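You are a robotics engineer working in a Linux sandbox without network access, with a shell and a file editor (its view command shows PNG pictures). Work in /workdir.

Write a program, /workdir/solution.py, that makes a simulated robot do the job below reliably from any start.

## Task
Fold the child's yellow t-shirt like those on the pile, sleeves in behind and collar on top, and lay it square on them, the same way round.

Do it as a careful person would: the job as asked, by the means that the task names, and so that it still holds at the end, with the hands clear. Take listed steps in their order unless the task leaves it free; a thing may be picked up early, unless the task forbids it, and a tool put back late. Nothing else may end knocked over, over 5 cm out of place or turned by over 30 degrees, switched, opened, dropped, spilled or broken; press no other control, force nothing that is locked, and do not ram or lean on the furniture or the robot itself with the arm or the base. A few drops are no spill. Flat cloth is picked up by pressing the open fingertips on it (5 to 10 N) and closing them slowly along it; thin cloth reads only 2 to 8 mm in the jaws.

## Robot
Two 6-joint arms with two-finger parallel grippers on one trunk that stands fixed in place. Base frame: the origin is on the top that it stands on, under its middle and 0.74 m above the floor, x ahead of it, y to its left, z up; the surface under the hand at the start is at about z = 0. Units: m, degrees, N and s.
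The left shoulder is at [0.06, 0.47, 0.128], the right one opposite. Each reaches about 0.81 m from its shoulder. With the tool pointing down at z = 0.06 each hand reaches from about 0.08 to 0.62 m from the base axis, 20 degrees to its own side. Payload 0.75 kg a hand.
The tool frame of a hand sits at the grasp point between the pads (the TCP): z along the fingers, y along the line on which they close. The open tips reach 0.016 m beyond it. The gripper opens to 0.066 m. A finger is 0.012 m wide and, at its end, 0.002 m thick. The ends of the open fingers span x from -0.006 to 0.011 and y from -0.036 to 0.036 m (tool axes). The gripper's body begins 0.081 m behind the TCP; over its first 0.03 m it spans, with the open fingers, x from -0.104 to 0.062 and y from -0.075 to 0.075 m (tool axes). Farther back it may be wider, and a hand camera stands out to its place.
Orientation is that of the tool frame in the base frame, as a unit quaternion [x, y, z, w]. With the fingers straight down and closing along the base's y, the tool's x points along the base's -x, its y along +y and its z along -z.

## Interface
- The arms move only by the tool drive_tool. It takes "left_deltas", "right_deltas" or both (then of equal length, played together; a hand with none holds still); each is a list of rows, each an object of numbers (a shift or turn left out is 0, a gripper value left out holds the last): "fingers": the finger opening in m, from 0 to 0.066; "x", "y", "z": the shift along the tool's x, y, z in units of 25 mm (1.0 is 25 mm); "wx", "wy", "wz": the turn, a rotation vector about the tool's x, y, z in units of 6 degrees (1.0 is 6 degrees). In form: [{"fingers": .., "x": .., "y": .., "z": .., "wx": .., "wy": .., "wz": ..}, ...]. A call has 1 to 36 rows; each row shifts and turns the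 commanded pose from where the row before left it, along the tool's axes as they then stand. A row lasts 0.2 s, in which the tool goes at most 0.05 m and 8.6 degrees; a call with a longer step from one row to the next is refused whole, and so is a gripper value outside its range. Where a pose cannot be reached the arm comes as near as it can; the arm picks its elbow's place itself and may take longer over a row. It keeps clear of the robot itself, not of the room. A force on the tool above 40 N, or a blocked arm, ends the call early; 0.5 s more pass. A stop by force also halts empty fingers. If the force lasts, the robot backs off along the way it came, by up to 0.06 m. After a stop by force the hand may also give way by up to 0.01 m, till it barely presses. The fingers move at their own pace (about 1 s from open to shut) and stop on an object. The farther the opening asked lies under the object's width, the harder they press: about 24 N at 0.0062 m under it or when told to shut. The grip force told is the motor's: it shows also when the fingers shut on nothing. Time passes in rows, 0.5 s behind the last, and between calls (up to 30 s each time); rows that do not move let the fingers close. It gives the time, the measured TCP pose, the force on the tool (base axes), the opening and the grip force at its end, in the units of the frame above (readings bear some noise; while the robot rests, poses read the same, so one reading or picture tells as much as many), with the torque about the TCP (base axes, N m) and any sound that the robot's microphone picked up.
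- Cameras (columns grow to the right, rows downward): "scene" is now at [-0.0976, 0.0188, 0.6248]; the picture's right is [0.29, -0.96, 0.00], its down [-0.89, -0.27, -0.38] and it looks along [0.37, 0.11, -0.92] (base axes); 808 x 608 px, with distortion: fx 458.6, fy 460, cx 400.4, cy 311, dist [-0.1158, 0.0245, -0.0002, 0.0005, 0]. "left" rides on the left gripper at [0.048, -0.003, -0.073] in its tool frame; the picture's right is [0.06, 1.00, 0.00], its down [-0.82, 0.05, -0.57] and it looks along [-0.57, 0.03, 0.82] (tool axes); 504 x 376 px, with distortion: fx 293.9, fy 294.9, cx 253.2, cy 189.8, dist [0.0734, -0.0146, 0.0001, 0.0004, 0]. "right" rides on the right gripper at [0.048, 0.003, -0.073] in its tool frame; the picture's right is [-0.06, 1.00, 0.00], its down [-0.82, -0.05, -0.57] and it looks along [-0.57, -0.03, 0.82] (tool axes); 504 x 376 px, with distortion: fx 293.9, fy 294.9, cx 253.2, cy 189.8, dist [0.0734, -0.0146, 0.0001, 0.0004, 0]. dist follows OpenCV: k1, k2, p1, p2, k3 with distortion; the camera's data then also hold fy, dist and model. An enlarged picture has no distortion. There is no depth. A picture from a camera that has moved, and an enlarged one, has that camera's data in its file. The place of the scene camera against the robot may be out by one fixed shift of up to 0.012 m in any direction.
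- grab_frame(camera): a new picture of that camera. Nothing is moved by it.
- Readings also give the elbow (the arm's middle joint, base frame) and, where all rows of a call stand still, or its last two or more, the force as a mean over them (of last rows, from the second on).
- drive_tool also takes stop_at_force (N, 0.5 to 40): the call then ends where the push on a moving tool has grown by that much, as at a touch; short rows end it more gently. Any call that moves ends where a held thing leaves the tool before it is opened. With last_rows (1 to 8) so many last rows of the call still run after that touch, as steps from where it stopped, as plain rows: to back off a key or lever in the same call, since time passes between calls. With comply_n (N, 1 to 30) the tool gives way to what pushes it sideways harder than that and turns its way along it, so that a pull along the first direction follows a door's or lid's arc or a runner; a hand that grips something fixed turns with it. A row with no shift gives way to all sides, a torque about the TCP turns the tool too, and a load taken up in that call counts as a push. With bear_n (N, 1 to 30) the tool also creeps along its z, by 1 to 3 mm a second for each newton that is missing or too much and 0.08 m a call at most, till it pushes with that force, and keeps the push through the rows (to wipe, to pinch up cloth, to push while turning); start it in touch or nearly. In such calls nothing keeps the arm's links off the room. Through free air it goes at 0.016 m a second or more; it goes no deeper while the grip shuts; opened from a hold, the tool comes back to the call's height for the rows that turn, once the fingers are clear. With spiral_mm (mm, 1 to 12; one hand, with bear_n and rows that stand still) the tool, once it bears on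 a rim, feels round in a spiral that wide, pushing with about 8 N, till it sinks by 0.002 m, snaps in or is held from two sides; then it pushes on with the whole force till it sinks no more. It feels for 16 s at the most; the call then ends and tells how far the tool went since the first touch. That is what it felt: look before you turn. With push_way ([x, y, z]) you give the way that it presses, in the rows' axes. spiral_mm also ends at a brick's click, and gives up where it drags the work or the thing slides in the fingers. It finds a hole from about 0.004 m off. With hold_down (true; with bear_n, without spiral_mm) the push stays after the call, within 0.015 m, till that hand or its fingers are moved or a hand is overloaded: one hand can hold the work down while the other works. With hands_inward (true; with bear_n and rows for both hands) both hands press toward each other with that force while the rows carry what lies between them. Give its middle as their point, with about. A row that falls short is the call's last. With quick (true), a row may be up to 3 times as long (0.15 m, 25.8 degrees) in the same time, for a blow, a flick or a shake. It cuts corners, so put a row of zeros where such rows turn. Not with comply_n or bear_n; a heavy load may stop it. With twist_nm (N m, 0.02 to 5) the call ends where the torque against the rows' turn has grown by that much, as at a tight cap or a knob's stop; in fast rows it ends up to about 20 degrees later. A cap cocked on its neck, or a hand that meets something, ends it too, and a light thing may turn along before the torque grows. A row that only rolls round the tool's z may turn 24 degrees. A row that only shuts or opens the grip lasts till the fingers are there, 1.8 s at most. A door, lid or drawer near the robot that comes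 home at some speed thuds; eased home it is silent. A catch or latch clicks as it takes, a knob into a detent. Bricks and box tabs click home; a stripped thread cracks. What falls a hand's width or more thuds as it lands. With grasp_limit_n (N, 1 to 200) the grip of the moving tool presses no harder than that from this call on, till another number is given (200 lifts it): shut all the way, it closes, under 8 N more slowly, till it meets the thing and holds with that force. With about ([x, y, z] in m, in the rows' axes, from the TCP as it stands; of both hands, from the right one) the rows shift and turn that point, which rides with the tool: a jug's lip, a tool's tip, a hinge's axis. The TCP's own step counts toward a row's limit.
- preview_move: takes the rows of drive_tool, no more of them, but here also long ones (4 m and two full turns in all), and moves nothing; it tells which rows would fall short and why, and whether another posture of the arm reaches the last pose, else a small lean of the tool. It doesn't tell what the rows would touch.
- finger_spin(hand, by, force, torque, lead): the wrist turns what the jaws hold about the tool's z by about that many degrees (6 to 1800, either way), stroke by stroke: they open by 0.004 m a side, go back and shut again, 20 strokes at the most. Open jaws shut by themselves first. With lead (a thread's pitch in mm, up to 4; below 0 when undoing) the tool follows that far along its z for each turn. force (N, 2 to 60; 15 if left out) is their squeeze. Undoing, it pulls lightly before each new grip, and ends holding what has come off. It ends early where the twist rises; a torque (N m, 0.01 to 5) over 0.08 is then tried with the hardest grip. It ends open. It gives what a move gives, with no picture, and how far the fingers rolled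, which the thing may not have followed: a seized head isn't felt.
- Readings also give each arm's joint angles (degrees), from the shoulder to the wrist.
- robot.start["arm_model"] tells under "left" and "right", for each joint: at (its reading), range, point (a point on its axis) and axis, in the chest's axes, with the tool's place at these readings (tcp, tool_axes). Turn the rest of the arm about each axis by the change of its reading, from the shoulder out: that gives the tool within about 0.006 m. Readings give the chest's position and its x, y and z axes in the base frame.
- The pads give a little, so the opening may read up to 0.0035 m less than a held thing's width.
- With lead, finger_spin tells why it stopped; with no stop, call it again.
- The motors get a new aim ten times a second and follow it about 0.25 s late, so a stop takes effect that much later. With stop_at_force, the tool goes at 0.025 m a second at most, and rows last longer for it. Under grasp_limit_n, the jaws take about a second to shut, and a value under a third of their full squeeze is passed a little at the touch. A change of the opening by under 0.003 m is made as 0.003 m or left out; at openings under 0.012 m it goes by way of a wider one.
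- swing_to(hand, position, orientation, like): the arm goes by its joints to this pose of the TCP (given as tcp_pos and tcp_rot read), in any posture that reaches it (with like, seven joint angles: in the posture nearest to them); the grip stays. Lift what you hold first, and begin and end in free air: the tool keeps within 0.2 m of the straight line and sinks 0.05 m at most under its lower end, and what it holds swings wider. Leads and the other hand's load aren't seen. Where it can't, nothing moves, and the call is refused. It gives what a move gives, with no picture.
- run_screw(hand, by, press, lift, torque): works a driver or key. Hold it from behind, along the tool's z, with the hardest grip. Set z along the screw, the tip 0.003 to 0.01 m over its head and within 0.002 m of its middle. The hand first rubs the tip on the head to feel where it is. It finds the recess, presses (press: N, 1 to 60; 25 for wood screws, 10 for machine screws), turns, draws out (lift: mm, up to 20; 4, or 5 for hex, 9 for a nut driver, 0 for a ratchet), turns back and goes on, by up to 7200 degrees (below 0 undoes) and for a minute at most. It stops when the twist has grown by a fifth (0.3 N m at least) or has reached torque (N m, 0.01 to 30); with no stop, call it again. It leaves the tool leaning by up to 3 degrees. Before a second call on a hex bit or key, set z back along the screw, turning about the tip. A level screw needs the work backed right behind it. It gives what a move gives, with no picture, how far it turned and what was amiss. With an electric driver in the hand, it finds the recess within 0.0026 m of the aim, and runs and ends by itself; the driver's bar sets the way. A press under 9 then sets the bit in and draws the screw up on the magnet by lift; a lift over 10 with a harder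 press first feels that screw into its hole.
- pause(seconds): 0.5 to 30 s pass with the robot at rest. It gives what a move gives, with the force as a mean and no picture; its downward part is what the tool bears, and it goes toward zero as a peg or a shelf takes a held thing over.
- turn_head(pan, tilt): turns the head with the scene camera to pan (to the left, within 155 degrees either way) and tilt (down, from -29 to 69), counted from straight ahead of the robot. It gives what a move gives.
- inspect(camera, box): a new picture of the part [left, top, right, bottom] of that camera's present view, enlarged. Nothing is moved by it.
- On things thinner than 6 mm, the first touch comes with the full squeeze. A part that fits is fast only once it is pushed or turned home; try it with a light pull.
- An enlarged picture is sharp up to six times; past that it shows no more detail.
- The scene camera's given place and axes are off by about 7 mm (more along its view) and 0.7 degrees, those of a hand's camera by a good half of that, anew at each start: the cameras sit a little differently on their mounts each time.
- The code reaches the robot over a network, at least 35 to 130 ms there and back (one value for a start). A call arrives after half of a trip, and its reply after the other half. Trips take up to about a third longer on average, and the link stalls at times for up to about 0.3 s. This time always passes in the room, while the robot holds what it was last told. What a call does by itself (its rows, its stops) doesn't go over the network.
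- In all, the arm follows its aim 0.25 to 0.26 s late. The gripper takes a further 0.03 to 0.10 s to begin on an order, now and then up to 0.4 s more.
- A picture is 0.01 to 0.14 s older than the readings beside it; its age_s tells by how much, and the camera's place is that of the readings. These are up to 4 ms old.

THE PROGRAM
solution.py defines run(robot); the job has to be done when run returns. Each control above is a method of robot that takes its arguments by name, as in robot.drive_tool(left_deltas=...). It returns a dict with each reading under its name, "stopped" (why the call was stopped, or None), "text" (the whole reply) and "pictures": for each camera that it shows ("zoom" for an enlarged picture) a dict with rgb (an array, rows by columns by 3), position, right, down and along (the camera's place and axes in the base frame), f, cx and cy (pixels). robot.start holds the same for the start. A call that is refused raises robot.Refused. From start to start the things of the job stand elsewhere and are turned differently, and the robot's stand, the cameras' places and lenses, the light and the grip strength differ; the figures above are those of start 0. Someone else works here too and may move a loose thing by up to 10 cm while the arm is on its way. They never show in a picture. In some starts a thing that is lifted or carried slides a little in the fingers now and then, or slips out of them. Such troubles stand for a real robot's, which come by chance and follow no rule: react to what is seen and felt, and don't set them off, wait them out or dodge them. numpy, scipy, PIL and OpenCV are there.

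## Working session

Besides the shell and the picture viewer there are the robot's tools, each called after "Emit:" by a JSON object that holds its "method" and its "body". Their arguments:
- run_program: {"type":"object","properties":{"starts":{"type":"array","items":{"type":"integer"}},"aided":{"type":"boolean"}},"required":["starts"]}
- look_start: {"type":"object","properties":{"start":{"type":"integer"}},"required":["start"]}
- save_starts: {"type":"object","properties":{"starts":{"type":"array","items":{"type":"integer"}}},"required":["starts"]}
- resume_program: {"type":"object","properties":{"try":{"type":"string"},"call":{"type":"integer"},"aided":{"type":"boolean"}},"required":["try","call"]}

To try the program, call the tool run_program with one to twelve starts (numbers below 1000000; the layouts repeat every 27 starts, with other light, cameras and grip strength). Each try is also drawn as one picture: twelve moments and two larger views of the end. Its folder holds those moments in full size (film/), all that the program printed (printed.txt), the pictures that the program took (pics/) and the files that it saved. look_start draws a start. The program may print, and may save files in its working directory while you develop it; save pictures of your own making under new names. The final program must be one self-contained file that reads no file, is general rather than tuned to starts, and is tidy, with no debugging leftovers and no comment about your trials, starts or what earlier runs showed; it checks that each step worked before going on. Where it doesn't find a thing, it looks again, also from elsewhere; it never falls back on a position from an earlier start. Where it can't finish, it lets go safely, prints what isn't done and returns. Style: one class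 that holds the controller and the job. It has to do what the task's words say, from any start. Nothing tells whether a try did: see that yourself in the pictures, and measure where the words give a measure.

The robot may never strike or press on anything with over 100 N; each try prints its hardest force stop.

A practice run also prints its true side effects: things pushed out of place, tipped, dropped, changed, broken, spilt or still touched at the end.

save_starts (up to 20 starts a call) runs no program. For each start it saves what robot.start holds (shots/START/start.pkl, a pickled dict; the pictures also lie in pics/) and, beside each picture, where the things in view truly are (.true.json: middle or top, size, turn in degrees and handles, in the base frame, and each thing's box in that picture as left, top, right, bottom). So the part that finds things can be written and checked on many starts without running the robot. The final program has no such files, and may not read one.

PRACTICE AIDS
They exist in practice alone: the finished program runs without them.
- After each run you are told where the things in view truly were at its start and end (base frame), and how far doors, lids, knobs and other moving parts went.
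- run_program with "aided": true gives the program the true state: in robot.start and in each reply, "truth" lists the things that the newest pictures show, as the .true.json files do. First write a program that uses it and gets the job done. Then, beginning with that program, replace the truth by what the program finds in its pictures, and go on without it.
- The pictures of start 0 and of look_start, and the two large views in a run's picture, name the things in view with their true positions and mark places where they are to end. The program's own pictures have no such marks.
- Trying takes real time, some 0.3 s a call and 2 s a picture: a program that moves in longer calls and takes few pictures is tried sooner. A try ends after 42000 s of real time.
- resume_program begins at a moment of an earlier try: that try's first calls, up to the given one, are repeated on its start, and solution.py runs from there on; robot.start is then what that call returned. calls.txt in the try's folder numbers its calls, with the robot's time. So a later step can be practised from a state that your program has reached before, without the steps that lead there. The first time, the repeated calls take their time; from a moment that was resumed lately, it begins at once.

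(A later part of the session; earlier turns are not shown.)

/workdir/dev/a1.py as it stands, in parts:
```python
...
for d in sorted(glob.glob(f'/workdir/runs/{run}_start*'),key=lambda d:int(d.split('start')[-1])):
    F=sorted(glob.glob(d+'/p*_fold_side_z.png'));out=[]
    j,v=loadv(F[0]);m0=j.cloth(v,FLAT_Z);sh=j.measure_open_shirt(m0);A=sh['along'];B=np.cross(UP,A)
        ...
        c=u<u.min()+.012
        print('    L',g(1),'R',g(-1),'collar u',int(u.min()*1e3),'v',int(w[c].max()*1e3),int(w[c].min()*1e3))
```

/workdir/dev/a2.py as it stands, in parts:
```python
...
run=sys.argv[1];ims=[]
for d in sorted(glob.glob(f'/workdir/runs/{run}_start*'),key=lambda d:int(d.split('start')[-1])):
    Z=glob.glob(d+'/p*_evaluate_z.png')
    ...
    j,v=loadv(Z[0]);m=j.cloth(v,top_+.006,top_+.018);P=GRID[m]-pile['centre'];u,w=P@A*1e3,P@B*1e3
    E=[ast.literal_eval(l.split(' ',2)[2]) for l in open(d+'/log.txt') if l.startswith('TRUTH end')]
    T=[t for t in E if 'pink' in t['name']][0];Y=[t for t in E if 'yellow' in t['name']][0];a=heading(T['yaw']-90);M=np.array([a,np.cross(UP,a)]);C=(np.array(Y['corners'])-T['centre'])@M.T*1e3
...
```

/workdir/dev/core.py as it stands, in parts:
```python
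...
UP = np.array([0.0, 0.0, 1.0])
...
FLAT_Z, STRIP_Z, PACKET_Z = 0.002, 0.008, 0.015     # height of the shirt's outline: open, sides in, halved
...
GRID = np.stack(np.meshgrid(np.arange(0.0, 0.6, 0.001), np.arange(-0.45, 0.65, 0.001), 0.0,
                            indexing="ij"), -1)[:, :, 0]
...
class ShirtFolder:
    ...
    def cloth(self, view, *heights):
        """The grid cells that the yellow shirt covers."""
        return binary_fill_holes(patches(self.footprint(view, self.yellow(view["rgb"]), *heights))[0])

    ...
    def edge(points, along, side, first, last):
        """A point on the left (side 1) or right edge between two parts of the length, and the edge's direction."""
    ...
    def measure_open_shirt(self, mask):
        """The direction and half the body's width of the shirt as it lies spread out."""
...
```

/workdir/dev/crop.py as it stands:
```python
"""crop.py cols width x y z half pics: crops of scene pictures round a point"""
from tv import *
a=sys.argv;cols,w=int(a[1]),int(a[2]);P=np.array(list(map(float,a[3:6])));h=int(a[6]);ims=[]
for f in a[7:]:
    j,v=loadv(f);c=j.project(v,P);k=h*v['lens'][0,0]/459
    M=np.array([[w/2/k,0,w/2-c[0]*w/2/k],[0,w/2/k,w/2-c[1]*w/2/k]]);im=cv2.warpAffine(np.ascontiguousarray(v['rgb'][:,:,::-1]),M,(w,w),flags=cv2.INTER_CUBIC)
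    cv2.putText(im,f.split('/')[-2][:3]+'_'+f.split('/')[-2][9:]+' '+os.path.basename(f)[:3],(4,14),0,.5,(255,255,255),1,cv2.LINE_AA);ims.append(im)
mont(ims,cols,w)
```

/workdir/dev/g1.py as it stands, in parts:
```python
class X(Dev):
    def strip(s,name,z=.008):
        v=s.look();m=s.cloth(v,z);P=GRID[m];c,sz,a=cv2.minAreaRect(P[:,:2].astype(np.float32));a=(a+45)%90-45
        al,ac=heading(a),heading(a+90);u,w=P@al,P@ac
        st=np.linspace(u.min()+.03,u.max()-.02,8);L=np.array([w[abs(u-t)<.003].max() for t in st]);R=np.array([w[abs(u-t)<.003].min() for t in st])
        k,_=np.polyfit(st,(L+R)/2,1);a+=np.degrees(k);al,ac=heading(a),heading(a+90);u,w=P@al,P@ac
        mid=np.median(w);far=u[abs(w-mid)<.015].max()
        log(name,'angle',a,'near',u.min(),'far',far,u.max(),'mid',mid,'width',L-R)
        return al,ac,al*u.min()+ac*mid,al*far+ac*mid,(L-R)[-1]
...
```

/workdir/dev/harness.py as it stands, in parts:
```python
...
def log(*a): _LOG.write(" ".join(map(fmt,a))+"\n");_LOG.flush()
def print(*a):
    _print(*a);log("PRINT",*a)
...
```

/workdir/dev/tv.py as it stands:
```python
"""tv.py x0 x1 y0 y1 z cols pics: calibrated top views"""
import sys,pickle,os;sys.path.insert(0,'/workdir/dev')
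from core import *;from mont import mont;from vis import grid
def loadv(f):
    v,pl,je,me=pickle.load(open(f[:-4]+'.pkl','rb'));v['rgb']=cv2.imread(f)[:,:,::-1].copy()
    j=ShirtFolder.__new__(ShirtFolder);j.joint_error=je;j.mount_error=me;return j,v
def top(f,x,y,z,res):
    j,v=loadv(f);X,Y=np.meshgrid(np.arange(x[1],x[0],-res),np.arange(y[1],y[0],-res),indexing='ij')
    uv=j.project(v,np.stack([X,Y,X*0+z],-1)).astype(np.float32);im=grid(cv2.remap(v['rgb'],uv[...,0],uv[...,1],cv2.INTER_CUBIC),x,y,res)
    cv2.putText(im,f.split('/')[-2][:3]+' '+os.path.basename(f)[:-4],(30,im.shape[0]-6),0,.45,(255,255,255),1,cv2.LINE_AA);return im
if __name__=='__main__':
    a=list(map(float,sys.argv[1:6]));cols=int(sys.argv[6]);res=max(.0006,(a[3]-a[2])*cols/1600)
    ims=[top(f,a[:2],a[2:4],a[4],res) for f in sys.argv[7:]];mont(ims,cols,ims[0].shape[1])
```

```bash
cd /workdir/dev; cat f1.py f2.py f3.py g1.py t8.py | cut -c1-260
```

```text
class X(Dev):
    def snap(s): return s.close_up(np.array([[.06,-.16,0],[.44,.2,0]]),.03)
    def fold_side(s,side,dx,travel,want=.077):
        sh=s.shirt;hand='right' if side>0 else 'left';out=side*sh['across'];yaw=bearing(out);way=heading(yaw+15*side)
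        tip=sh['tips'][side];R=fingers_down(yaw,40,yaw)
        s.move({hand:(tip-.01*way+.1*UP,R,OPEN)},.04)
        s.move({hand:(tip-.01*way+.028*UP,R,None)},.025)
        C=GRID[s.cloth(s.picture(hand))];C=C[np.linalg.norm(C-tip,axis=1)<.04];seen=C[np.argmax(C@way)];log('tip',tip,seen)
        b=seen-.008*way
        s.move({hand:(b+.02*UP,R,.036)},.005);s.settle([hand],(1,1,0))
        s.press({hand:b+.005*UP})
        log('held',s.shut([hand]))
        b=s.pose(hand)[0]*[1,1,0];s.trim[hand][:]=0
        ph=np.linspace(0,np.pi,15)[1:];d=travel/2
        s.follow({hand:[(b+out*d*(np.cos(t)-1)+sh['along']*dx*t/np.pi+UP*(.006+(.8*d+.012)*np.sin(t)+.014*t/np.pi),fingers_down(yaw,40+20*t/np.pi,yaw),0) for t in ph]})
        st=np.arange(.04,.35,.04);ut=(tip-sh['collar'])@sh['along']
        for i in range(3):
            m=s.cloth(s.snap(),.008);e=s.edges(m,side,st);log('edge',e,'other',s.edges(m,-side,st[-2:]))
            k,a=np.polyfit(st-ut,e,1);log('line',a,k)
            if i==2 or (abs(a-want)<.003 and abs(k)<.02): break
            s.move({hand:(s.goal[hand][0]-out*np.clip(1.7*(a-want),-.01,.04)-sh['along']*np.clip(.25*k,-.015,.015),None,None)},.01)
        p,R=s.goal[hand]
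        s.move({hand:(p-.005*out+.003*UP,R,.025)},.002)
        s.move({hand:(s.goal[hand][0]+.07*UP-.04*out,None,None)},.025)
        s.park([hand])
        m=s.cloth(s.snap(),.008);log('edge',s.edges(m,side,st),'other',s.edges(m,-side,st))
def run(robot):
    s=X(robot)
    s.state=s.robot.turn_head(pan=15,tilt=56);s.park();s.overview=s.picture('scene')
    log('misfit',s.calibrate(),s.joint_error,s.mount_error)
    s.shirt=s.measure_shirt(s.cloth(s.close_up(GRID[s.cloth(s.overview)])));log(s.shirt)
    s.checkpoint('cal')
    s.fold_side(1,.015,.2);s.checkpoint('one')
    s.fold_side(-1,.015,.2);s.checkpoint('two')
class X(Dev):
    def snap(s): return s.close_up(np.array([[.06,-.16,0],[.44,.2,0]]),.03)
    def fold_side(s,side,dx,bulge,H,zend,rel,steps,w=.036,want=.076):
        sh=s.shirt;hand='right' if side>0 else 'left';out=side*sh['across'];yaw=bearing(out);way=heading(yaw+15*side)
        tip=sh['tips'][side];R=fingers_down(yaw,40,yaw)
        s.move({hand:(tip-.008*way+.1*UP,R,w)},.04)
        s.move({hand:(tip-.008*way+.05*UP,R,None)},.025)
        C=GRID[s.cloth(s.picture(hand))];C=C[np.linalg.norm(C-tip,axis=1)<.04];seen=C[np.argmax(C@way)];log('tip',tip,seen)
        b=seen-.008*way;s.trim[hand]=(s.goal[hand][0]-s.pose(hand)[0])*[1,1,0]
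        s.move({hand:(b+.025*UP,R,None)},.015)
        s.move({hand:(b-.002*UP,R,None)},.01)
        s.press([hand])
        log('held',s.shut([hand],steps))
        s.trim[hand][:]=0;travel=.2+.8*(zend-.02)
        T=np.linspace(0,1,15)[1:];T=(T+(1-np.cos(np.pi*T))/2)/2
        s.follow({hand:[(b-out*travel*t+sh['along']*(dx*t+bulge*np.sin(np.pi*t))+UP*(.008+(H-zend/2)*np.sin(np.pi*t)+(zend-.008)*t),fingers_down(yaw,40+20*t,yaw),0) for t in T]})
        st=np.arange(.04,.35,.04);ut=(tip-sh['collar'])@sh['along']
        for i in range(2):
            m=s.cloth(s.snap(),.008);e=s.edges(m,side,st);log('edge',e,'other',s.edges(m,-side,st[-2:]))
            k,a=np.polyfit(st-ut,e,1);log('line',a,k);a+=k*.05
            if i==1 or a-want<.004: break
            s.move({hand:(s.goal[hand][0]-out*np.clip(1.7*(a-want),-.01,.04),None,None)},.01)
        p,R=s.goal[hand]
        if rel=='slide':
            s.move({hand:(p,R,.008)})
            s.move({hand:(p-.04*out+.005*UP,R,None)},.008)
            s.move({hand:(p-.06*out+.07*UP,R,.04)},.025)
        elif rel=='wide':
            s.move({hand:(p-.02*out,R,OPEN)},.004)
            s.move({hand:(p-.06*out+.07*UP,R,None)},.025)
        elif rel=='mid':
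            s.move({hand:(p-.025*out,R,.025)},.005)
            s.move({hand:(p-.06*out+.07*UP,R,None)},.025)
        s.park([hand])
        m=s.cloth(s.snap(),.008);log('FINAL edge',s.edges(m,side,st),'other',s.edges(m,-side,st))
V={0:(.003,.015,.1,.035,'slide',3),1:(.003,0,.1,.035,'wide',1),2:(-.005,.03,.12,.05,'mid',3),3:(0,.015,.12,.02,'slide',1),4:(-.005,.015,.1,.05,'slide',3,.028),5:(0,0,.12,.035,'mid',3,.028)}
def run(robot):
    s=X(robot);v=V[which(robot)];log(v)
    s.state=s.robot.turn_head(pan=15,tilt=56);s.park();s.overview=s.picture('scene')
    log('misfit',s.calibrate())
    s.shirt=s.measure_shirt(s.cloth(s.close_up(GRID[s.cloth(s.overview)])))
    s.checkpoint('cal')
    s.fold_side(1,*v);s.checkpoint('one')
    s.fold_side(-1,*v);s.checkpoint('two')
class X(Dev):
    def snap(s): return s.close_up(np.array([[.06,-.16,0],[.44,.2,0]]),.03)
    def measure(s,side,name):
        st=np.arange(.04,.35,.04);m=s.cloth(s.snap(),.008);log(name,s.edges(m,side,st),'other',s.edges(m,-side,st))
    def near(s,side,part,w,inside,ang):
        sh=s.shirt;hand='left' if side>0 else 'right';out=side*sh['across'];yaw=bearing(out);y0=bearing(sh['along'])
        tip=sh['tips'][side];R=fingers_down(y0-side*ang);n=heading(yaw-side*ang)
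        s.move({hand:(tip-.02*out+.02*sh['along']+.06*UP,R,w)},.04)
        C=GRID[s.cloth(s.picture(hand))];C=C[((C-tip)@out>-.06)&(np.linalg.norm(C-tip,axis=1)<.11)]
        A=C[np.argmax(C@heading(yaw+15*side))];B=C[np.argmax(C@heading(yaw-75*side))];log('tip',tip,A,B)
        b=A+(B-A)*part-n*(w/2+inside)+(0 if part else .004)*sh['along']
        s.trim[hand]=(s.goal[hand][0]-s.pose(hand)[0])*[1,1,0]
        s.move({hand:(b+.02*UP,R,None)},.015);s.settle([hand],(1,1,0))
        s.move({hand:(b-.002*UP,R,None)},.01)
        s.press([hand],6);s.picture(hand)
        held=s.shut([hand],1);log('held',held);s.picture(hand)
        if held:
            s.trim[hand][:]=0;v=(b-sh['collar'])@out;travel=v+(v-.012-.152-.021);zend=.03;H=.1
            T=np.linspace(0,1,15)[1:];T=(T+(1-np.cos(np.pi*T))/2)/2
            s.follow({hand:[(b-out*travel*t+sh['along']*(-.003*t+.02*np.sin(np.pi*t))+UP*(.008+(H-zend/2)*np.sin(np.pi*t)+(zend-.008)*t),fingers_down(y0+side*ang*(2*t-1),15*t,yaw),0) for t in T]})
            s.measure(side,'edge')
        p,R=s.goal[hand]
        s.move({hand:(p-.012*out,R,.035)},.005)
        s.move({hand:(p-.02*out+.07*UP,fingers_down(y0),None)},.025)
        s.park([hand]);s.measure(side,'FINAL')
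    def far(s,side,rel,dx=-.002,bulge=.02,H=.1,zend=.035,w=.03):
        sh=s.shirt;hand='right' if side>0 else 'left';out=side*sh['across'];yaw=bearing(out);way=heading(yaw+15*side)
        tip=sh['tips'][side];R=fingers_down(yaw,40,yaw)
        s.move({hand:(tip-.008*way+.1*UP,R,w)},.04)
        s.move({hand:(tip-.008*way+.05*UP,R,None)},.025)
        C=GRID[s.cloth(s.picture(hand))];C=C[np.linalg.norm(C-tip,axis=1)<.04];seen=C[np.argmax(C@way)];log('tip',tip,seen)
        b=seen-.008*way;s.trim[hand]=(s.goal[hand][0]-s.pose(hand)[0])*[1,1,0]
        s.move({hand:(b+.025*UP,R,None)},.015)
        s.move({hand:(b-.002*UP,R,None)},.01)
        s.press([hand])
        log('held',s.shut([hand],1))
        s.trim[hand][:]=0;travel=.195
        T=np.linspace(0,1,15)[1:];T=(T+(1-np.cos(np.pi*T))/2)/2
        s.follow({hand:[(b-out*travel*t+sh['along']*(dx*t+bulge*np.sin(np.pi*t))+UP*(.008+(H-zend/2)*np.sin(np.pi*t)+(zend-.008)*t),fingers_down(yaw,40+20*t,yaw),0) for t in T]})
        s.measure(side,'edge')
        p,R=s.goal[hand];R2=fingers_down(yaw,35,yaw)
        if rel=='slide':
            s.move({hand:(p,R,.013)})
            s.move({hand:(p-.05*out,fingers_down(yaw,45,yaw),None)},.008)
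        else:
            s.move({hand:(p,R,OPEN)})
            s.move({hand:(p+.04*UP,R2,None)},.02)
            s.move({hand:(p+.03*UP+.04*out,R2,.02)},.02)
            s.move({hand:(p-.012*UP+.03*out,R2,None)},.02)
            s.move({hand:(p-.012*UP-.06*out,R2,None)},.015)
        s.move({hand:(s.goal[hand][0]+.07*UP,fingers_down(yaw,20,yaw),None)},.025)
        s.park([hand]);s.measure(side,'FINAL')
V={0:(0,.03,-.003,0),1:(0,.028,.007,0),2:(.5,.032,-.004,30),3:(.5,.028,.005,30),4:(.25,.032,-.004,30),5:(.25,.028,.005,30),6:('slide',),7:('rake',)}
def run(robot):
    s=X(robot);v=V[which(robot)];log(v)
    s.state=s.robot.turn_head(pan=15,tilt=56);s.park();s.overview=s.picture('scene')
    log('misfit',s.calibrate())
    s.shirt=s.measure_shirt(s.cloth(s.close_up(GRID[s.cloth(s.overview)])))
    s.checkpoint('cal');f=s.far if len(v)==1 else s.near
    f(1,*v);s.checkpoint('one')
    f(-1,*v);s.checkpoint('two')
class X(Dev):
    def strip(s,name,z=.008):
        v=s.look();m=s.cloth(v,z);P=GRID[m];c,sz,a=cv2.minAreaRect(P[:,:2].astype(np.float32));a=(a+45)%90-45
        al,ac=heading(a),heading(a+90);u,w=P@al,P@ac
        st=np.linspace(u.min()+.03,u.max()-.02,8);L=np.array([w[abs(u-t)<.003].max() for t in st]);R=np.array([w[abs(u-t)<.003].min() for t in st])
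        k,_=np.polyfit(st,(L+R)/2,1);a+=np.degrees(k);al,ac=heading(a),heading(a+90);u,w=P@al,P@ac
        mid=np.median(w);far=u[abs(w-mid)<.015].max()
        log(name,'angle',a,'near',u.min(),'far',far,u.max(),'mid',mid,'width',L-R)
        return al,ac,al*u.min()+ac*mid,al*far+ac*mid,(L-R)[-1]
    def half(s,kind,H):
        al,ac,collar,hem,W=s.strip('STRIP');y=bearing(al);n=np.linalg.norm(hem-collar)
        if kind=='edge': G={'left':(hem-.011*al,lambda t:fingers_down(y-90,20,y-90),.03,.02)};drag=.05
        if kind=='straddle': G={'left':(hem-.009*al,lambda t:fingers_down(y,35-5*t,y),.03,.045)};drag=.07
        if kind=='twox': G={h:(hem-.013*al+sg*(W/2-.016)*ac,lambda t,sg=sg:fingers_down(y+sg*90,15,y-sg*90),.036,.022) for h,sg in(('left',1),('right',-1))};drag=.05
        if kind=='twoy': G={h:(hem-.012*al+sg*(W/2-.016)*ac,lambda t,sg=sg:turn(np.radians(17)*al*-sg)@fingers_down(y,20,y),.046,.04) for h,sg in(('left',1),('right',-1))};drag=.06
        s.move({h:(g[0]+.09*UP,g[1](0),g[2]) for h,g in G.items()},.04)
        s.move({h:(g[0]+.04*UP,None,None) for h,g in G.items()},.02);s.settle(G,(1,1,0))
        s.move({h:(g[0]+(.004 if kind=='twoy' else -.001)*UP,None,None) for h,g in G.items()},.012)
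        s.press(G,4);s.picture('left');log('held',s.shut(G,1));s.picture('left')
        for h in G: s.trim[h][:]=0
        s.move({h:(g[0]+.012*UP+drag*al,None,None) for h,g in G.items()},.015)
        if kind=='edge': pass
        P={h:[(p,g[1](t),0.) for p,t in s.arch(g[0]+drag*al+.012*UP,g[0]-((g[0]-collar)@al-drag-.012-g[3])*al+.04*UP,H,20)] for h,g in G.items()}
        s.follow({h:p[:10] for h,p in P.items()});s.look()
        s.follow({h:p[10:] for h,p in P.items()});s.look()
        s.move({h:(s.goal[h][0],None,.045) for h in G})
        s.move({h:(s.goal[h][0]-.02*al+.07*UP,None,None) for h in G},.02)
        s.park(G)
    def transfer(s,tilt,w,pile):
        al,ac,near,far,W=s.strip('PACK',.015);y=bearing(al);h='left'
        R=fingers_down(y-90,tilt,y+180);close=R[:,1]*np.sign(R[:,1]@al)
        low=far+.004*al;b=low-close*w/2
        s.move({h:(b+.09*UP,R,w)},.04);s.move({h:(b+.045*UP,None,None)},.02);s.settle([h],(1,1,0))
        s.move({h:(b-.001*UP,None,None)},.012);s.press([h],3);s.picture(h)
        if tilt:
            g=s.goal[h][0];e=g+close*w/2*[0,0,1]-.006*al
            s.follow({h:[(g+(e-g)*t,R,w*(1-t)) for t in(.25,.5,.72,1)]});s.follow({h:[(e,R,0.)]})
        else: s.shut([h],1)
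        s.picture(h);s.trim[h][:]=0;p=s.goal[h][0]*[1,1,0]
        s.follow({h:[(p+.01*UP+UP*.22*np.sin(t)-al*.09*(1-np.cos(t)),fingers_down(y-90,tilt*(1-t/1.57),y+180),0.) for t in np.linspace(0,1.57,11)[1:]]})
        s.picture('scene')
        A=heading(pile['yaw']-90);ya=bearing(A);c=np.array(pile['centre'])*[1,1,0]
        s.move({h:(np.array([.27,.12,.25]),fingers_down(y+10),None)},.03)
        s.move({h:(np.array([.28,.16,.25]),fingers_down(75),None)},.03);s.picture('scene')
        s.move({h:(c-.075*A+.25*UP,fingers_down(ya+90,35,ya+180),None)},.025);s.picture('scene')
        P=[(c+A*(-.075+.155*np.sin(t)**1.3)+UP*(.062+.165*np.cos(t)),fingers_down(ya+90,35+15*t/1.57,ya+180),0.) for t in np.linspace(0,1.57,13)]
        s.follow({h:P[:6]});s.picture('scene');s.follow({h:P[6:]});s.close_up(c[None],.17)
        s.move({h:(s.goal[h][0],None,.03)})
        s.move({h:(s.goal[h][0]+.04*A+.01*UP,None,None)},.012)
        s.move({h:(s.goal[h][0]+.1*UP,fingers_down(ya+90),None)},.03)
        s.move({h:(np.array([.4,.1,.25]),fingers_down(0),None)},.04);s.close_up(c[None],.17)
V={0:('edge',.14,0,.05),1:('straddle',.14,30,.05),2:('twox',.14,30,.05),3:('twoy',.14,0,.05),4:('edge',.09,30,.06),5:('straddle',.09,0,.06),6:('twox',.09,0,.06),7:('twoy',.09,30,.06),8:('twox',.12,15,.05),9:('edge',.12,15,.05)}
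def run(robot):
    s=X(robot);v=V[which(robot)];log(v)
    pile=[t for t in robot.start['truth'] if 'pink' in t['name']][0]
    s.state=s.robot.turn_head(pan=15,tilt=56);s.park();s.overview=s.picture('scene')
    log('misfit',s.calibrate())
    s.shirt=s.measure_shirt(s.cloth(s.close_up(GRID[s.cloth(s.overview)])))
    s.fold_side(1);s.fold_side(-1);s.checkpoint('two')
    s.half(*v[:2]);s.checkpoint('half')
    s.transfer(*v[2:],pile);s.truth()
from t6 import *
S=pickle.load(open('../shots/0/start.pkl','rb'));j=ShirtFolder(types.SimpleNamespace(start=S))
def trace(h,poses,show=True):
    q=np.radians(S[h+'_joint angles']);p0,R0,_=j.chain(h,q);p0=p0+R0@TIP;worst=0;out=[]
    for p,R in poses:
        p=np.array(p,float);sw=rotvec(R@R0.T)
        for t in np.linspace(0,1,12)[1:]:
            Rt=turn(sw*t)@R0;q=j.solve(h,p0+(p-p0)*t-Rt@TIP,Rt,q);P,A,hg=j.chain(h,q);worst=max(worst,hg[3,0,1])
        p0,R0=p,R;out.append((np.degrees(q),hg[3,0,1]))
        if show: print((p*1e3).round(),np.degrees(q).round(),'elbow y',round(hg[3,0,1],3),'miss',round(np.linalg.norm(P+A@TIP-p),3))
    return out
if __name__=='__main__':
  for c,ya in(([.247,.363,0],36),([.255,.354,0],-26),([.275,.416,0],-25),([.312,.305,0],3)):
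    c=np.array(c);A=heading(ya);print(c,ya)
    trace('left',[([.28,.02,.01],fingers_down(-90,30,180)),([.19,.02,.23],fingers_down(-90)),([.27,.12,.25],fingers_down(10)),([.27,.14,.25],fingers_down(ya+90)),(c-.075*A+.25*UP,fingers_down(ya+90,35,ya+180)),(c+.025*A+.18*UP,fingers_down(ya+90,42,ya+180)),(c
  trace('left',[([.47,.02,.01],fingers_down(-90)),([.14,.02,.04],fingers_down(-90))])
  trace('left',[([.47,.08,.01],fingers_down(90,15,-90)),([.14,.08,.04],fingers_down(90,15,-90))])
  trace('right',[([.47,-.04,.01],fingers_down(-90,15,90)),([.14,-.04,.04],fingers_down(-90,15,90))])
  print(turn(np.radians(17)*heading(0)*-1)@fingers_down(0,20,0)[:,2])
```

```bash
cd /workdir/dev; cat > a3.py <<'E'
import sys,glob,re
from tv import *
run=sys.argv[1]
for d in sorted(glob.glob(f'/workdir/runs/{run}_start*'),key=lambda d:int(d.split('start')[-1])):
    F=sorted(glob.glob(d+'/p*_fold_side_z.png'));H=sorted(glob.glob(d+'/p*_held_z.png'))
    j,v=loadv(F[0]);m0=j.cloth(v,FLAT_Z);sh=j.measure_open_shirt(m0);A=sh['along'];B=np.cross(UP,A)
    l,r=(j.edge(GRID[m0],A,s,.6,.95)[0] for s in(1,-1));mid=(l+r)/2;u0=(GRID[m0]@A).min()
    print(d.split('start')[-1],open(d+'/log.txt').readline().strip())
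    if len(F)!=4: continue
    for f,side in((H[0],1),(F[1],1),(H[1],-1),(F[3],-1),(F[3],1)):
        j,v=loadv(f);P=GRID[j.cloth(v,STRIP_Z)];u=P@A-u0;w=(P-mid)@B
        g=lambda s:[int(round((s*w[abs(u-t)<.003]).max(initial=-1)*1e3)) for t in(.04,.1,.17,.25,.33)]
        c=u<u.min()+.008
        print('    ',os.path.basename(f)[4:8],side,g(side),'collar u',int(u.min()*1e3),'v',int(w[c].max()*1e3),int(w[c].min()*1e3))
E
python3 a3.py 017; grep -h "fold_over" ../runs/017_start{0,7}/log.txt | head -24 | cut -c1-110
```

```text
0 {'DX': -0.018}
     held 1 [83, 80, 75, 74, 72] collar u -1 v 57 -50
     fold 1 [83, 79, 75, 75, 73] collar u -1 v 57 -49
     held -1 [92, 88, 84, 75, 71] collar u -1 v 49 -59
     fold -1 [90, 86, 83, 75, 72] collar u -1 v 49 -59
     fold 1 [73, 71, 69, 70, 70] collar u -1 v 49 -59
1 {'DX': -0.03}
2 {'DX': -0.042}
3 {'DX': -0.018, 'OVER': (0.03, 0)}
     held 1 [76, 71, 66, 62, 54] collar u -2 v 60 -46
     fold 1 [76, 70, 65, 61, 54] collar u -2 v 60 -46
     held -1 [99, 96, 90, 87, 81] collar u -1 v 54 -55
     fold -1 [67, 69, 71, 73, 74] collar u -1 v 55 -54
     fold 1 [69, 64, 61, 57, 52] collar u -1 v 55 -54
4 {'OVER': (0.045, 0)}
     held 1 [69, 69, 68, 69, 68] collar u -1 v 61 -47
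     fold 1 [69, 69, 68, 69, 68] collar u -1 v 60 -47
     held -1 [80, 81, 79, 79, 79] collar u -1 v 54 -52
     fold -1 [38, 45, 63, 74, 83] collar u 0 v 78 -24
     fold 1 [91, 88, 81, 75, 68] collar u 0 v 78 -24
5 {'DX': -0.012, 'OVER': (0.01, 0.04)}
6 {'DX': -0.03, 'BULGE': 0}
7 {'DX': -0.018, 'BULGE': 0.045}
     held 1 [84, 81, 79, 77, 76] collar u -3 v 60 -44
     fold 1 [84, 80, 78, 77, 76] collar u -2 v 61 -46
     held -1 [82, 82, 81, 82, 81] collar u -1 v 55 -53
     fold -1 [79, 81, 81, 82, 82] collar u -2 v 54 -52
     fold 1 [76, 74, 74, 74, 74] collar u -2 v 54 -52
8 {'DX': -0.012, 'ROLL': 0.009}
     held 1 [87, 88, 87, 89, 90] collar u -2 v 63 -45
     fold 1 [87, 87, 87, 89, 91] collar u -2 v 63 -45
     held -1 [81, 77, 73, 68, 63] collar u -1 v 57 -53
     fold -1 [80, 79, 77, 72, 67] collar u -1 v 56 -54
     fold 1 [78, 80, 83, 87, 90] collar u -1 v 56 -54
9 {'DX': -0.012, 'ROLL': 0.005}
     held 1 [87, 85, 84, 85, 83] collar u -1 v 57 -49
     fold 1 [86, 85, 85, 86, 86] collar u 0 v 58 -49
     held -1 [79, 77, 73, 70, 68] collar u -1 v 52 -55
     fold -1 [76, 75, 73, 71, 69] collar u -1 v 52 -55
     fold 1 [80, 80, 82, 84, 85] collar u -1 v 52 -55
10 {'DX': -0.03, 'ARCH': 0.07}
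     held 1 [93, 81, 69, 57, 46] collar u -3 v 61 -44
     fold 1 [92, 81, 71, 59, 48] collar u -3 v 61 -43
     held -1 [111, 100, 89, -1000, -1000] collar u -3 v 53 -52
     fold -1 [96, 90, 82, 72, 62] collar u -4 v 54 -50
     fold 1 [86, 76, 67, 57, 46] collar u -4 v 54 -50
11 {'DX': -0.018, 'ARCH': 0.13}
#55 fold_over r t73 r200 [148  54  39] e [0 1 4] F [0.8, 4.8, 0.2] op 3.2 
#58 fold_over r t76 r230 [149  50  67] e [ 2 -3 -3] F [0.0, -2.2, -4.0] op 65.8 
#59 fold_over r t77 r230 [151  90  66] e [ 4 -3  1] F [-1.7, -10.9, -0.8] op 19.5 
#60 fold_over r t79 r231 [148  82  23] e [ 1 -1  2] F [-0.5, 2.6, 3.8] op 19.5 
#61 fold_over r t81 r250 [148  -7  22] e [1 1 1] F [2.3, 9.4, -2.0] op 19.5 
#62 fold_over r t82 r260 [149  -8  90] e [ 2 -1  0] F [-0.9, -5.7, -1.8] op 19.5 
#74 fold_over l t102 r415 [145 -20  36] e [0 0 1] F [-0.7, -1.6, 3.4] op 3.5 
#77 fold_over l t104 r452 [147 -19  68] e [ 2  1 -2] F [-0.7, 0.8, -4.0] op 65.9 
#78 fold_over l t106 r453 [147 -58  64] e [ 3  2 -1] F [-1.0, 9.3, -0.4] op 19.5 
#79 fold_over l t107 r456 [144 -49  21] e [-1  1  0] F [-0.7, -2.3, 3.5] op 19.5 
#80 fold_over l t109 r475 [148  40  19] e [ 2  0 -2] F [2.8, -8.1, -2.0] op 19.5 
#81 fold_over l t110 r487 [148  41  90] e [2 1 0] F [-0.3, 3.5, -3.1] op 19.5 
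#55 fold_over r t77 r207 [152  49  35] e [2 0 0] F [3.4, 7.1, -2.6] op 3.1 
#58 fold_over r t81 r249 [152  49  69] e [ 3  0 -1] F [-0.9, -0.6, -5.3] op 65.9 
#59 fold_over r t82 r250 [154  88  66] e [ 5 -1  1] F [-2.0, -9.2, 0.2] op 20.3 
#60 fold_over r t83 r251 [150  79  22] e [0 0 1] F [0.2, 1.3, 4.3] op 20.3 
#61 fold_over r t85 r271 [148 -10  21] e [0 1 0] F [0.9, 9.0, -1.7] op 20.3 
#62 fold_over r t87 r277 [151 -11  91] e [2 0 1] F [-1.3, -6.3, -1.3] op 20.3 
#73 fold_over l t106 r419 [150 -22  39] e [5 0 4] F [1.7, -2.7, 2.1] op 3.1 
#76 fold_over l t110 r454 [147 -20  68] e [ 2  2 -2] F [0.6, -0.1, -4.1] op 65.9 
#77 fold_over l t111 r458 [146 -59  64] e [ 2  2 -1] F [-1.5, 10.2, 0.2] op 20.7 
#78 fold_over l t112 r463 [143 -51  20] e [-1  1 -1] F [0.2, -0.8, 2.3] op 16.8 
#79 fold_over l t115 r486 [146  40  21] e [0 1 0] F [1.3, -8.7, -2.4] op 19.9 
#80 fold_over l t116 r495 [147  40  89] e [ 1  1 -1] F [0.7, 0.8, -4.5] op 19.9 Traceback (most recent call last):
  File "/workdir/dev/a3.py", line 10, in <module>
    for f,side in((H[0],1),(F[1],1),(H[1],-1),(F[3],-1),(F[3],1)):
                                     ~^^^
IndexError: list index out of range
```

```bash
cd /workdir/dev; python3 - <<'E'
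import glob,re
for run in('016','017'):
  for s in range(12):
    L=open(f'/workdir/runs/{run}_start{s}/log.txt').read()
    sh=re.findall(r' shut (\w) .*?\[\s*(-?\d+)\s+(-?\d+)\s+(-?\d+)\] e.*F \[.*, (\S+)\] op (\S+)',L)
    fo=re.findall(r' fold_over (\w) .*?\[\s*(-?\d+)\s+(-?\d+)\s+(-?\d+)\] e',L)
    print(run,s,'touch z',[(a[0],int(a[3]),a[4]) for a in sh[:5]],'stroke z',[int(a[3]) for a in fo if int(a[3])<28][:4])
E
```

```text
016 0 touch z [('r', 6, '6.1'), ('l', 4, '6.9'), ('l', 3, '9.5'), ('r', 2, '8.0'), ('l', 4, '12.5')] stroke z [22, 21, 22, 23]
016 1 touch z [('r', 7, '8.0'), ('l', 6, '7.1'), ('l', 3, '12.1'), ('r', 7, '12.6'), ('l', 2, '11.6')] stroke z [21, 22, 20, 22]
016 2 touch z [('r', 8, '6.9'), ('l', 6, '7.0'), ('l', 2, '7.4'), ('r', 1, '7.8'), ('l', 4, '11.5')] stroke z [23, 20, 20, 22]
016 3 touch z [('r', 6, '7.8'), ('l', 4, '7.0'), ('l', 0, '7.6'), ('r', 4, '7.0'), ('l', 2, '12.5')] stroke z [22, 21, 21, 21]
016 4 touch z [('r', 8, '7.2'), ('l', 4, '6.3'), ('l', 1, '6.6'), ('r', 5, '8.4'), ('l', 2, '9.5')] stroke z [22, 20, 23, 22]
016 5 touch z [('r', 6, '7.6'), ('l', 5, '7.0'), ('l', 3, '8.3'), ('r', 2, '8.0'), ('l', 3, '12.0')] stroke z [17, 17, 17, 18]
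016 6 touch z [('r', 7, '7.0'), ('l', 4, '7.6'), ('l', 4, '8.8'), ('r', 4, '5.1'), ('l', 3, '11.9')] stroke z [21, 21, 21, 22]
016 7 touch z [('r', 6, '8.1'), ('l', 4, '8.6'), ('l', 3, '7.8'), ('r', 2, '7.3'), ('l', 4, '10.6')] stroke z [22, 22, 22, 22]
016 8 touch z [('r', 5, '7.3'), ('l', 5, '6.9'), ('l', 3, '8.5'), ('r', 4, '10.1'), ('l', 3, '11.3')] stroke z [18, 19, 22, 22]
016 9 touch z [('r', 9, '7.6'), ('l', 3, '7.0'), ('l', 0, '8.1'), ('r', 6, '11.1'), ('l', 2, '12.9')] stroke z [23, 19, 21, 22]
016 10 touch z [('r', 6, '6.2'), ('l', 7, '7.8'), ('l', 2, '8.9'), ('r', 2, '7.3'), ('l', 3, '12.9')] stroke z [21, 20, 22, 20]
016 11 touch z [('r', 6, '7.3'), ('l', 4, '6.7'), ('l', 4, '9.2'), ('r', 4, '10.8'), ('l', 4, '11.7')] stroke z [21, 19, 21, 22]
017 0 touch z [('r', 6, '6.9'), ('l', 3, '7.8'), ('l', 2, '6.1'), ('r', 2, '8.2'), ('l', 1, '10.2')] stroke z [23, 22, 21, 19]
017 1 touch z [('r', 9, '9.0'), ('l', 6, '7.5'), ('l', 2, '6.4'), ('r', 6, '12.0'), ('l', 1, '10.8')] stroke z [20, 20, 19, 21]
017 2 touch z [('r', 8, '6.4'), ('l', 6, '7.0'), ('l', 8, '10.3')] stroke z [22, 19, 20, 22]
017 3 touch z [('r', 7, '6.5'), ('l', 3, '7.1'), ('l', -2, '7.9'), ('r', 4, '8.5'), ('l', 1, '13.0')] stroke z [21, 20, 22, 22]
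017 4 touch z [('r', 7, '6.5'), ('l', 4, '5.1'), ('l', 0, '5.3'), ('r', 5, '8.2'), ('l', 1, '10.0')] stroke z [23, 22, 21, 20]
017 5 touch z [('r', 6, '7.6'), ('l', 5, '5.1'), ('l', 5, '8.7'), ('l', 4, '6.9'), ('l', 0, '6.1')] stroke z [20, 20, 19, 19]
017 6 touch z [('r', 8, '8.0'), ('r', 10, '3.6'), ('r', 9, '7.0')] stroke z [21, 23, 7, 14]
017 7 touch z [('r', 6, '9.1'), ('l', 5, '7.6'), ('l', 2, '8.1'), ('r', 2, '9.2'), ('l', 3, '11.3')] stroke z [22, 21, 20, 21]
017 8 touch z [('r', 6, '6.1'), ('l', 5, '7.4'), ('l', 2, '7.7'), ('r', 5, '9.4'), ('l', 3, '11.1')] stroke z [16, 21, 22, 20]
017 9 touch z [('r', 8, '7.1'), ('l', 2, '7.9'), ('l', -1, '5.9'), ('r', 6, '11.0'), ('l', 1, '10.2')] stroke z [23, 20, 20, 23]
017 10 touch z [('r', 7, '6.9'), ('l', 6, '8.6'), ('l', 4, '8.2'), ('r', 4, '9.3'), ('l', 1, '10.6')] stroke z [21, 19, 22, 19]
017 11 touch z [('r', 6, '8.6')] stroke z [21, 21]
```

```bash
cd /workdir/runs; ls 013_start0 | tr '\n' ' '; for i in 0 1 2 3 4 5; do grep -h "held\|FINAL\|^(" 013_start$i/log.txt | cut -c1-120; done; cd ../dev; python3 - <<'E'
import glob,cv2,numpy as np,os
rows=[]
for s in range(6):
    F=sorted(glob.glob(f'/workdir/runs/013_start{s}/p*_z.png'))[-4:]
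    rows.append([cv2.resize(cv2.imread(f),(266,200),interpolation=cv2.INTER_AREA) for f in F])
cv2.imwrite('/workdir/c.png',np.hstack([np.vstack(r) for r in rows]))
E
```

```text
calls.txt ck_cal.pkl ck_one.pkl ck_two.pkl film film.png log.txt p01_run_s.pkl p01_run_s.png p02_calibrate_s.pkl p02_calibrate_s.png p03_calibrate_l.pkl p03_calibrate_l.png p04_calibrate_l.pkl p04_calibrate_l.png p05_calibrate_l.pkl p05_calibrate_l.png p06_calibrate_l.pkl p06_calibrate_l.png p07_calibrate_l.pkl p07_calibrate_l.png p08_calibrate_l.pkl p08_calibrate_l.png p09_calibrate_l.pkl p09_calibrate_l.png p10_calibrate_r.pkl p10_calibrate_r.png p11_calibrate_r.pkl p11_calibrate_r.png p12_calibrate_r.pkl p12_calibrate_r.png p13_calibrate_r.pkl p13_calibrate_r.png p14_calibrate_r.pkl p14_calibrate_r.png p15_calibrate_r.pkl p15_calibrate_r.png p16_calibrate_r.pkl p16_calibrate_r.png p17_run_s.pkl p17_run_s.png p18_near_l.pkl p18_near_l.png p19_near_l.pkl p19_near_l.png p20_near_l.pkl p20_near_l.png p21_measure_s.pkl p21_measure_s.png p22_measure_s.pkl p22_measure_s.png p23_near_r.pkl p23_near_r.png p24_near_r.pkl p24_near_r.png p25_near_r.pkl p25_near_r.png p26_measure_s.pkl p26_measure_s.png p27_measure_s.pkl p27_measure_s.png pics printed.txt solution.py (0, 0.03, -0.003, 0)
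held True
FINAL [79 82 83 85 88 89 91 95] other [136 203 186 164 126 128 129 129]
held True
FINAL [84 86 87 86 87 89 90 89] other [66 70 72 76 80 82 87 92]
(0, 0.028, 0.007, 0)
held True
   >> stopped in row 3 (left hand): the held thing left the tool; the commanded pose is now the measured one
#46 near l t61 r252 [166 189  50] e [0 0 0] F [1.2, -2.0, 0.8] op 0.0 stopped in row 3 (left hand): the held thing left 
FINAL [141 203 206 182 139 138 137 137] other [136 204 190 167 128 128 129 129]
held True
FINAL [83 86 85 85 86 88 89 90] other [138 200 195 171 132 132 133 134]
(0.5, 0.032, -0.004, 30)
held True
FINAL [67 81 76 81 86 89 94 97] other [133 201 184 162 126 127 129 131]
(0.5, 0.028, 0.005, 30)
(0.25, 0.032, -0.004, 30)
(0.25, 0.028, 0.005, 30)Traceback (most recent call last):
  File "<stdin>", line 6, in <module>
    return _nx.concatenate(arrs, 0, dtype=dtype, casting=casting)
           ~~~~~~~~~~~~~~~^^^^^^^^^^^^^^^^^^^^^^^^^^^^^^^^^^^^^^^
ValueError: need at least one array to concatenate
```

View /workdir/c.png

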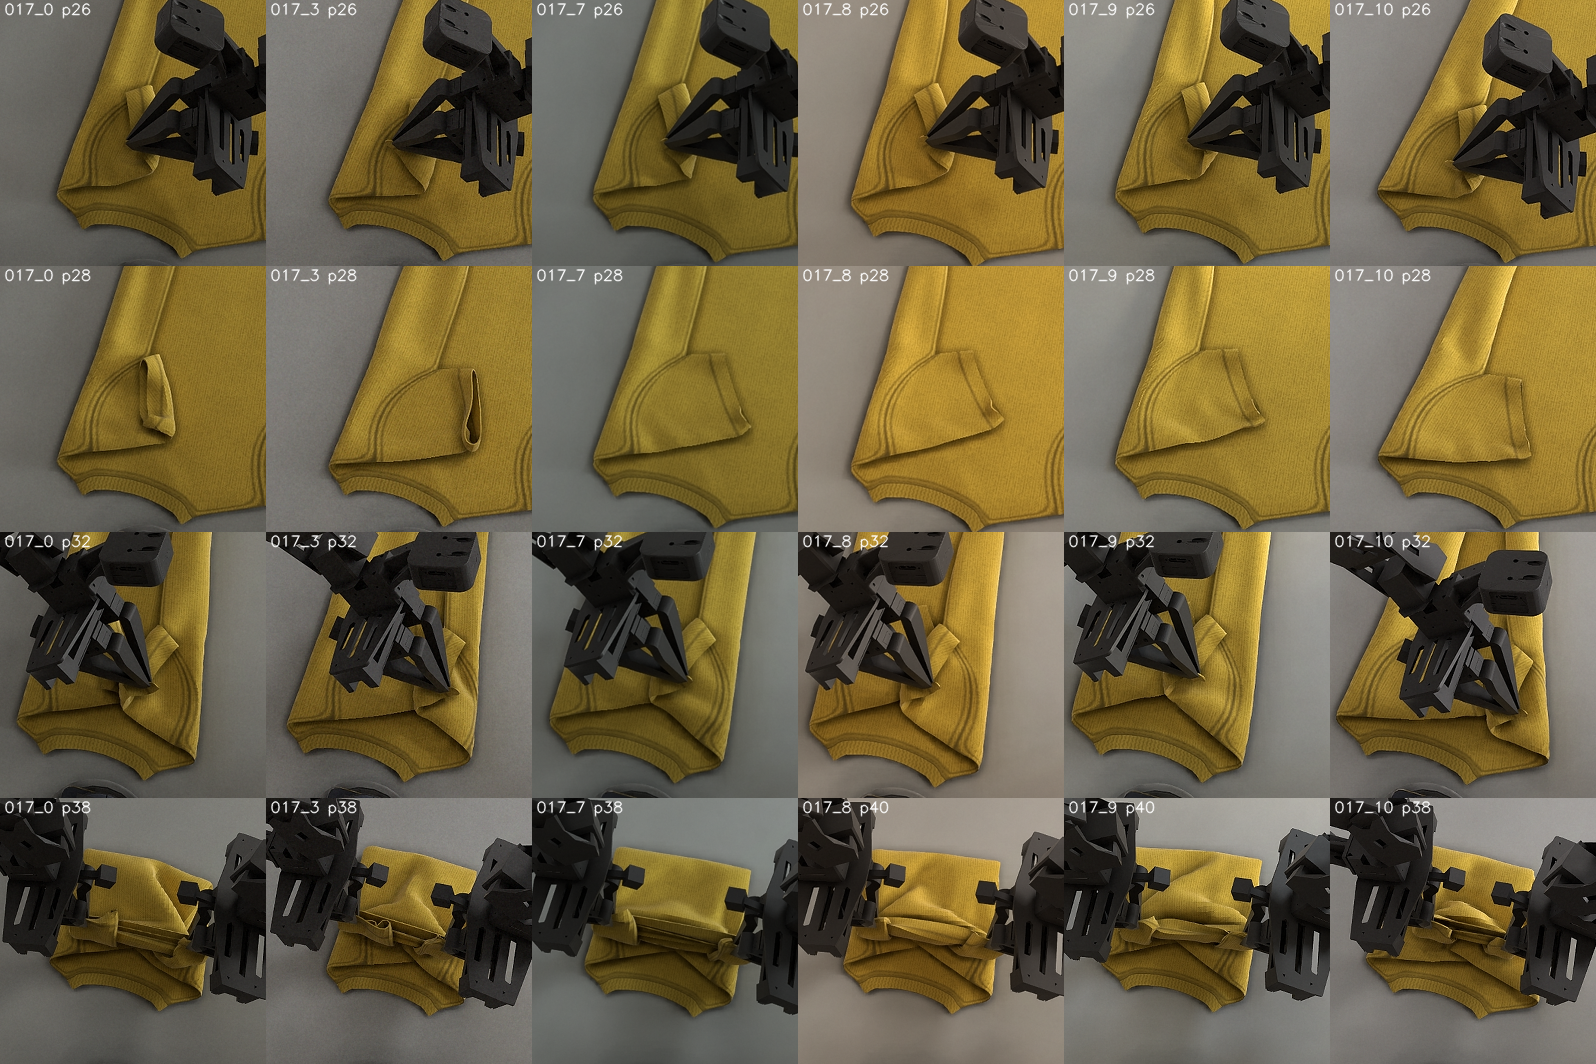

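```bash
cd /workdir/dev; python3 crop.py 4 400 .2 .02 .01 130 ../runs/013_start0/p*_measure_s.png ../runs/013_start1/p*_measure_s.png ../runs/013_start2/p*_measure_s.png; tail -3 ../runs/013_start{2,3,4}/printed.txt | cut -c1-200
```

```text
tail: option used in invalid context -- 3
```

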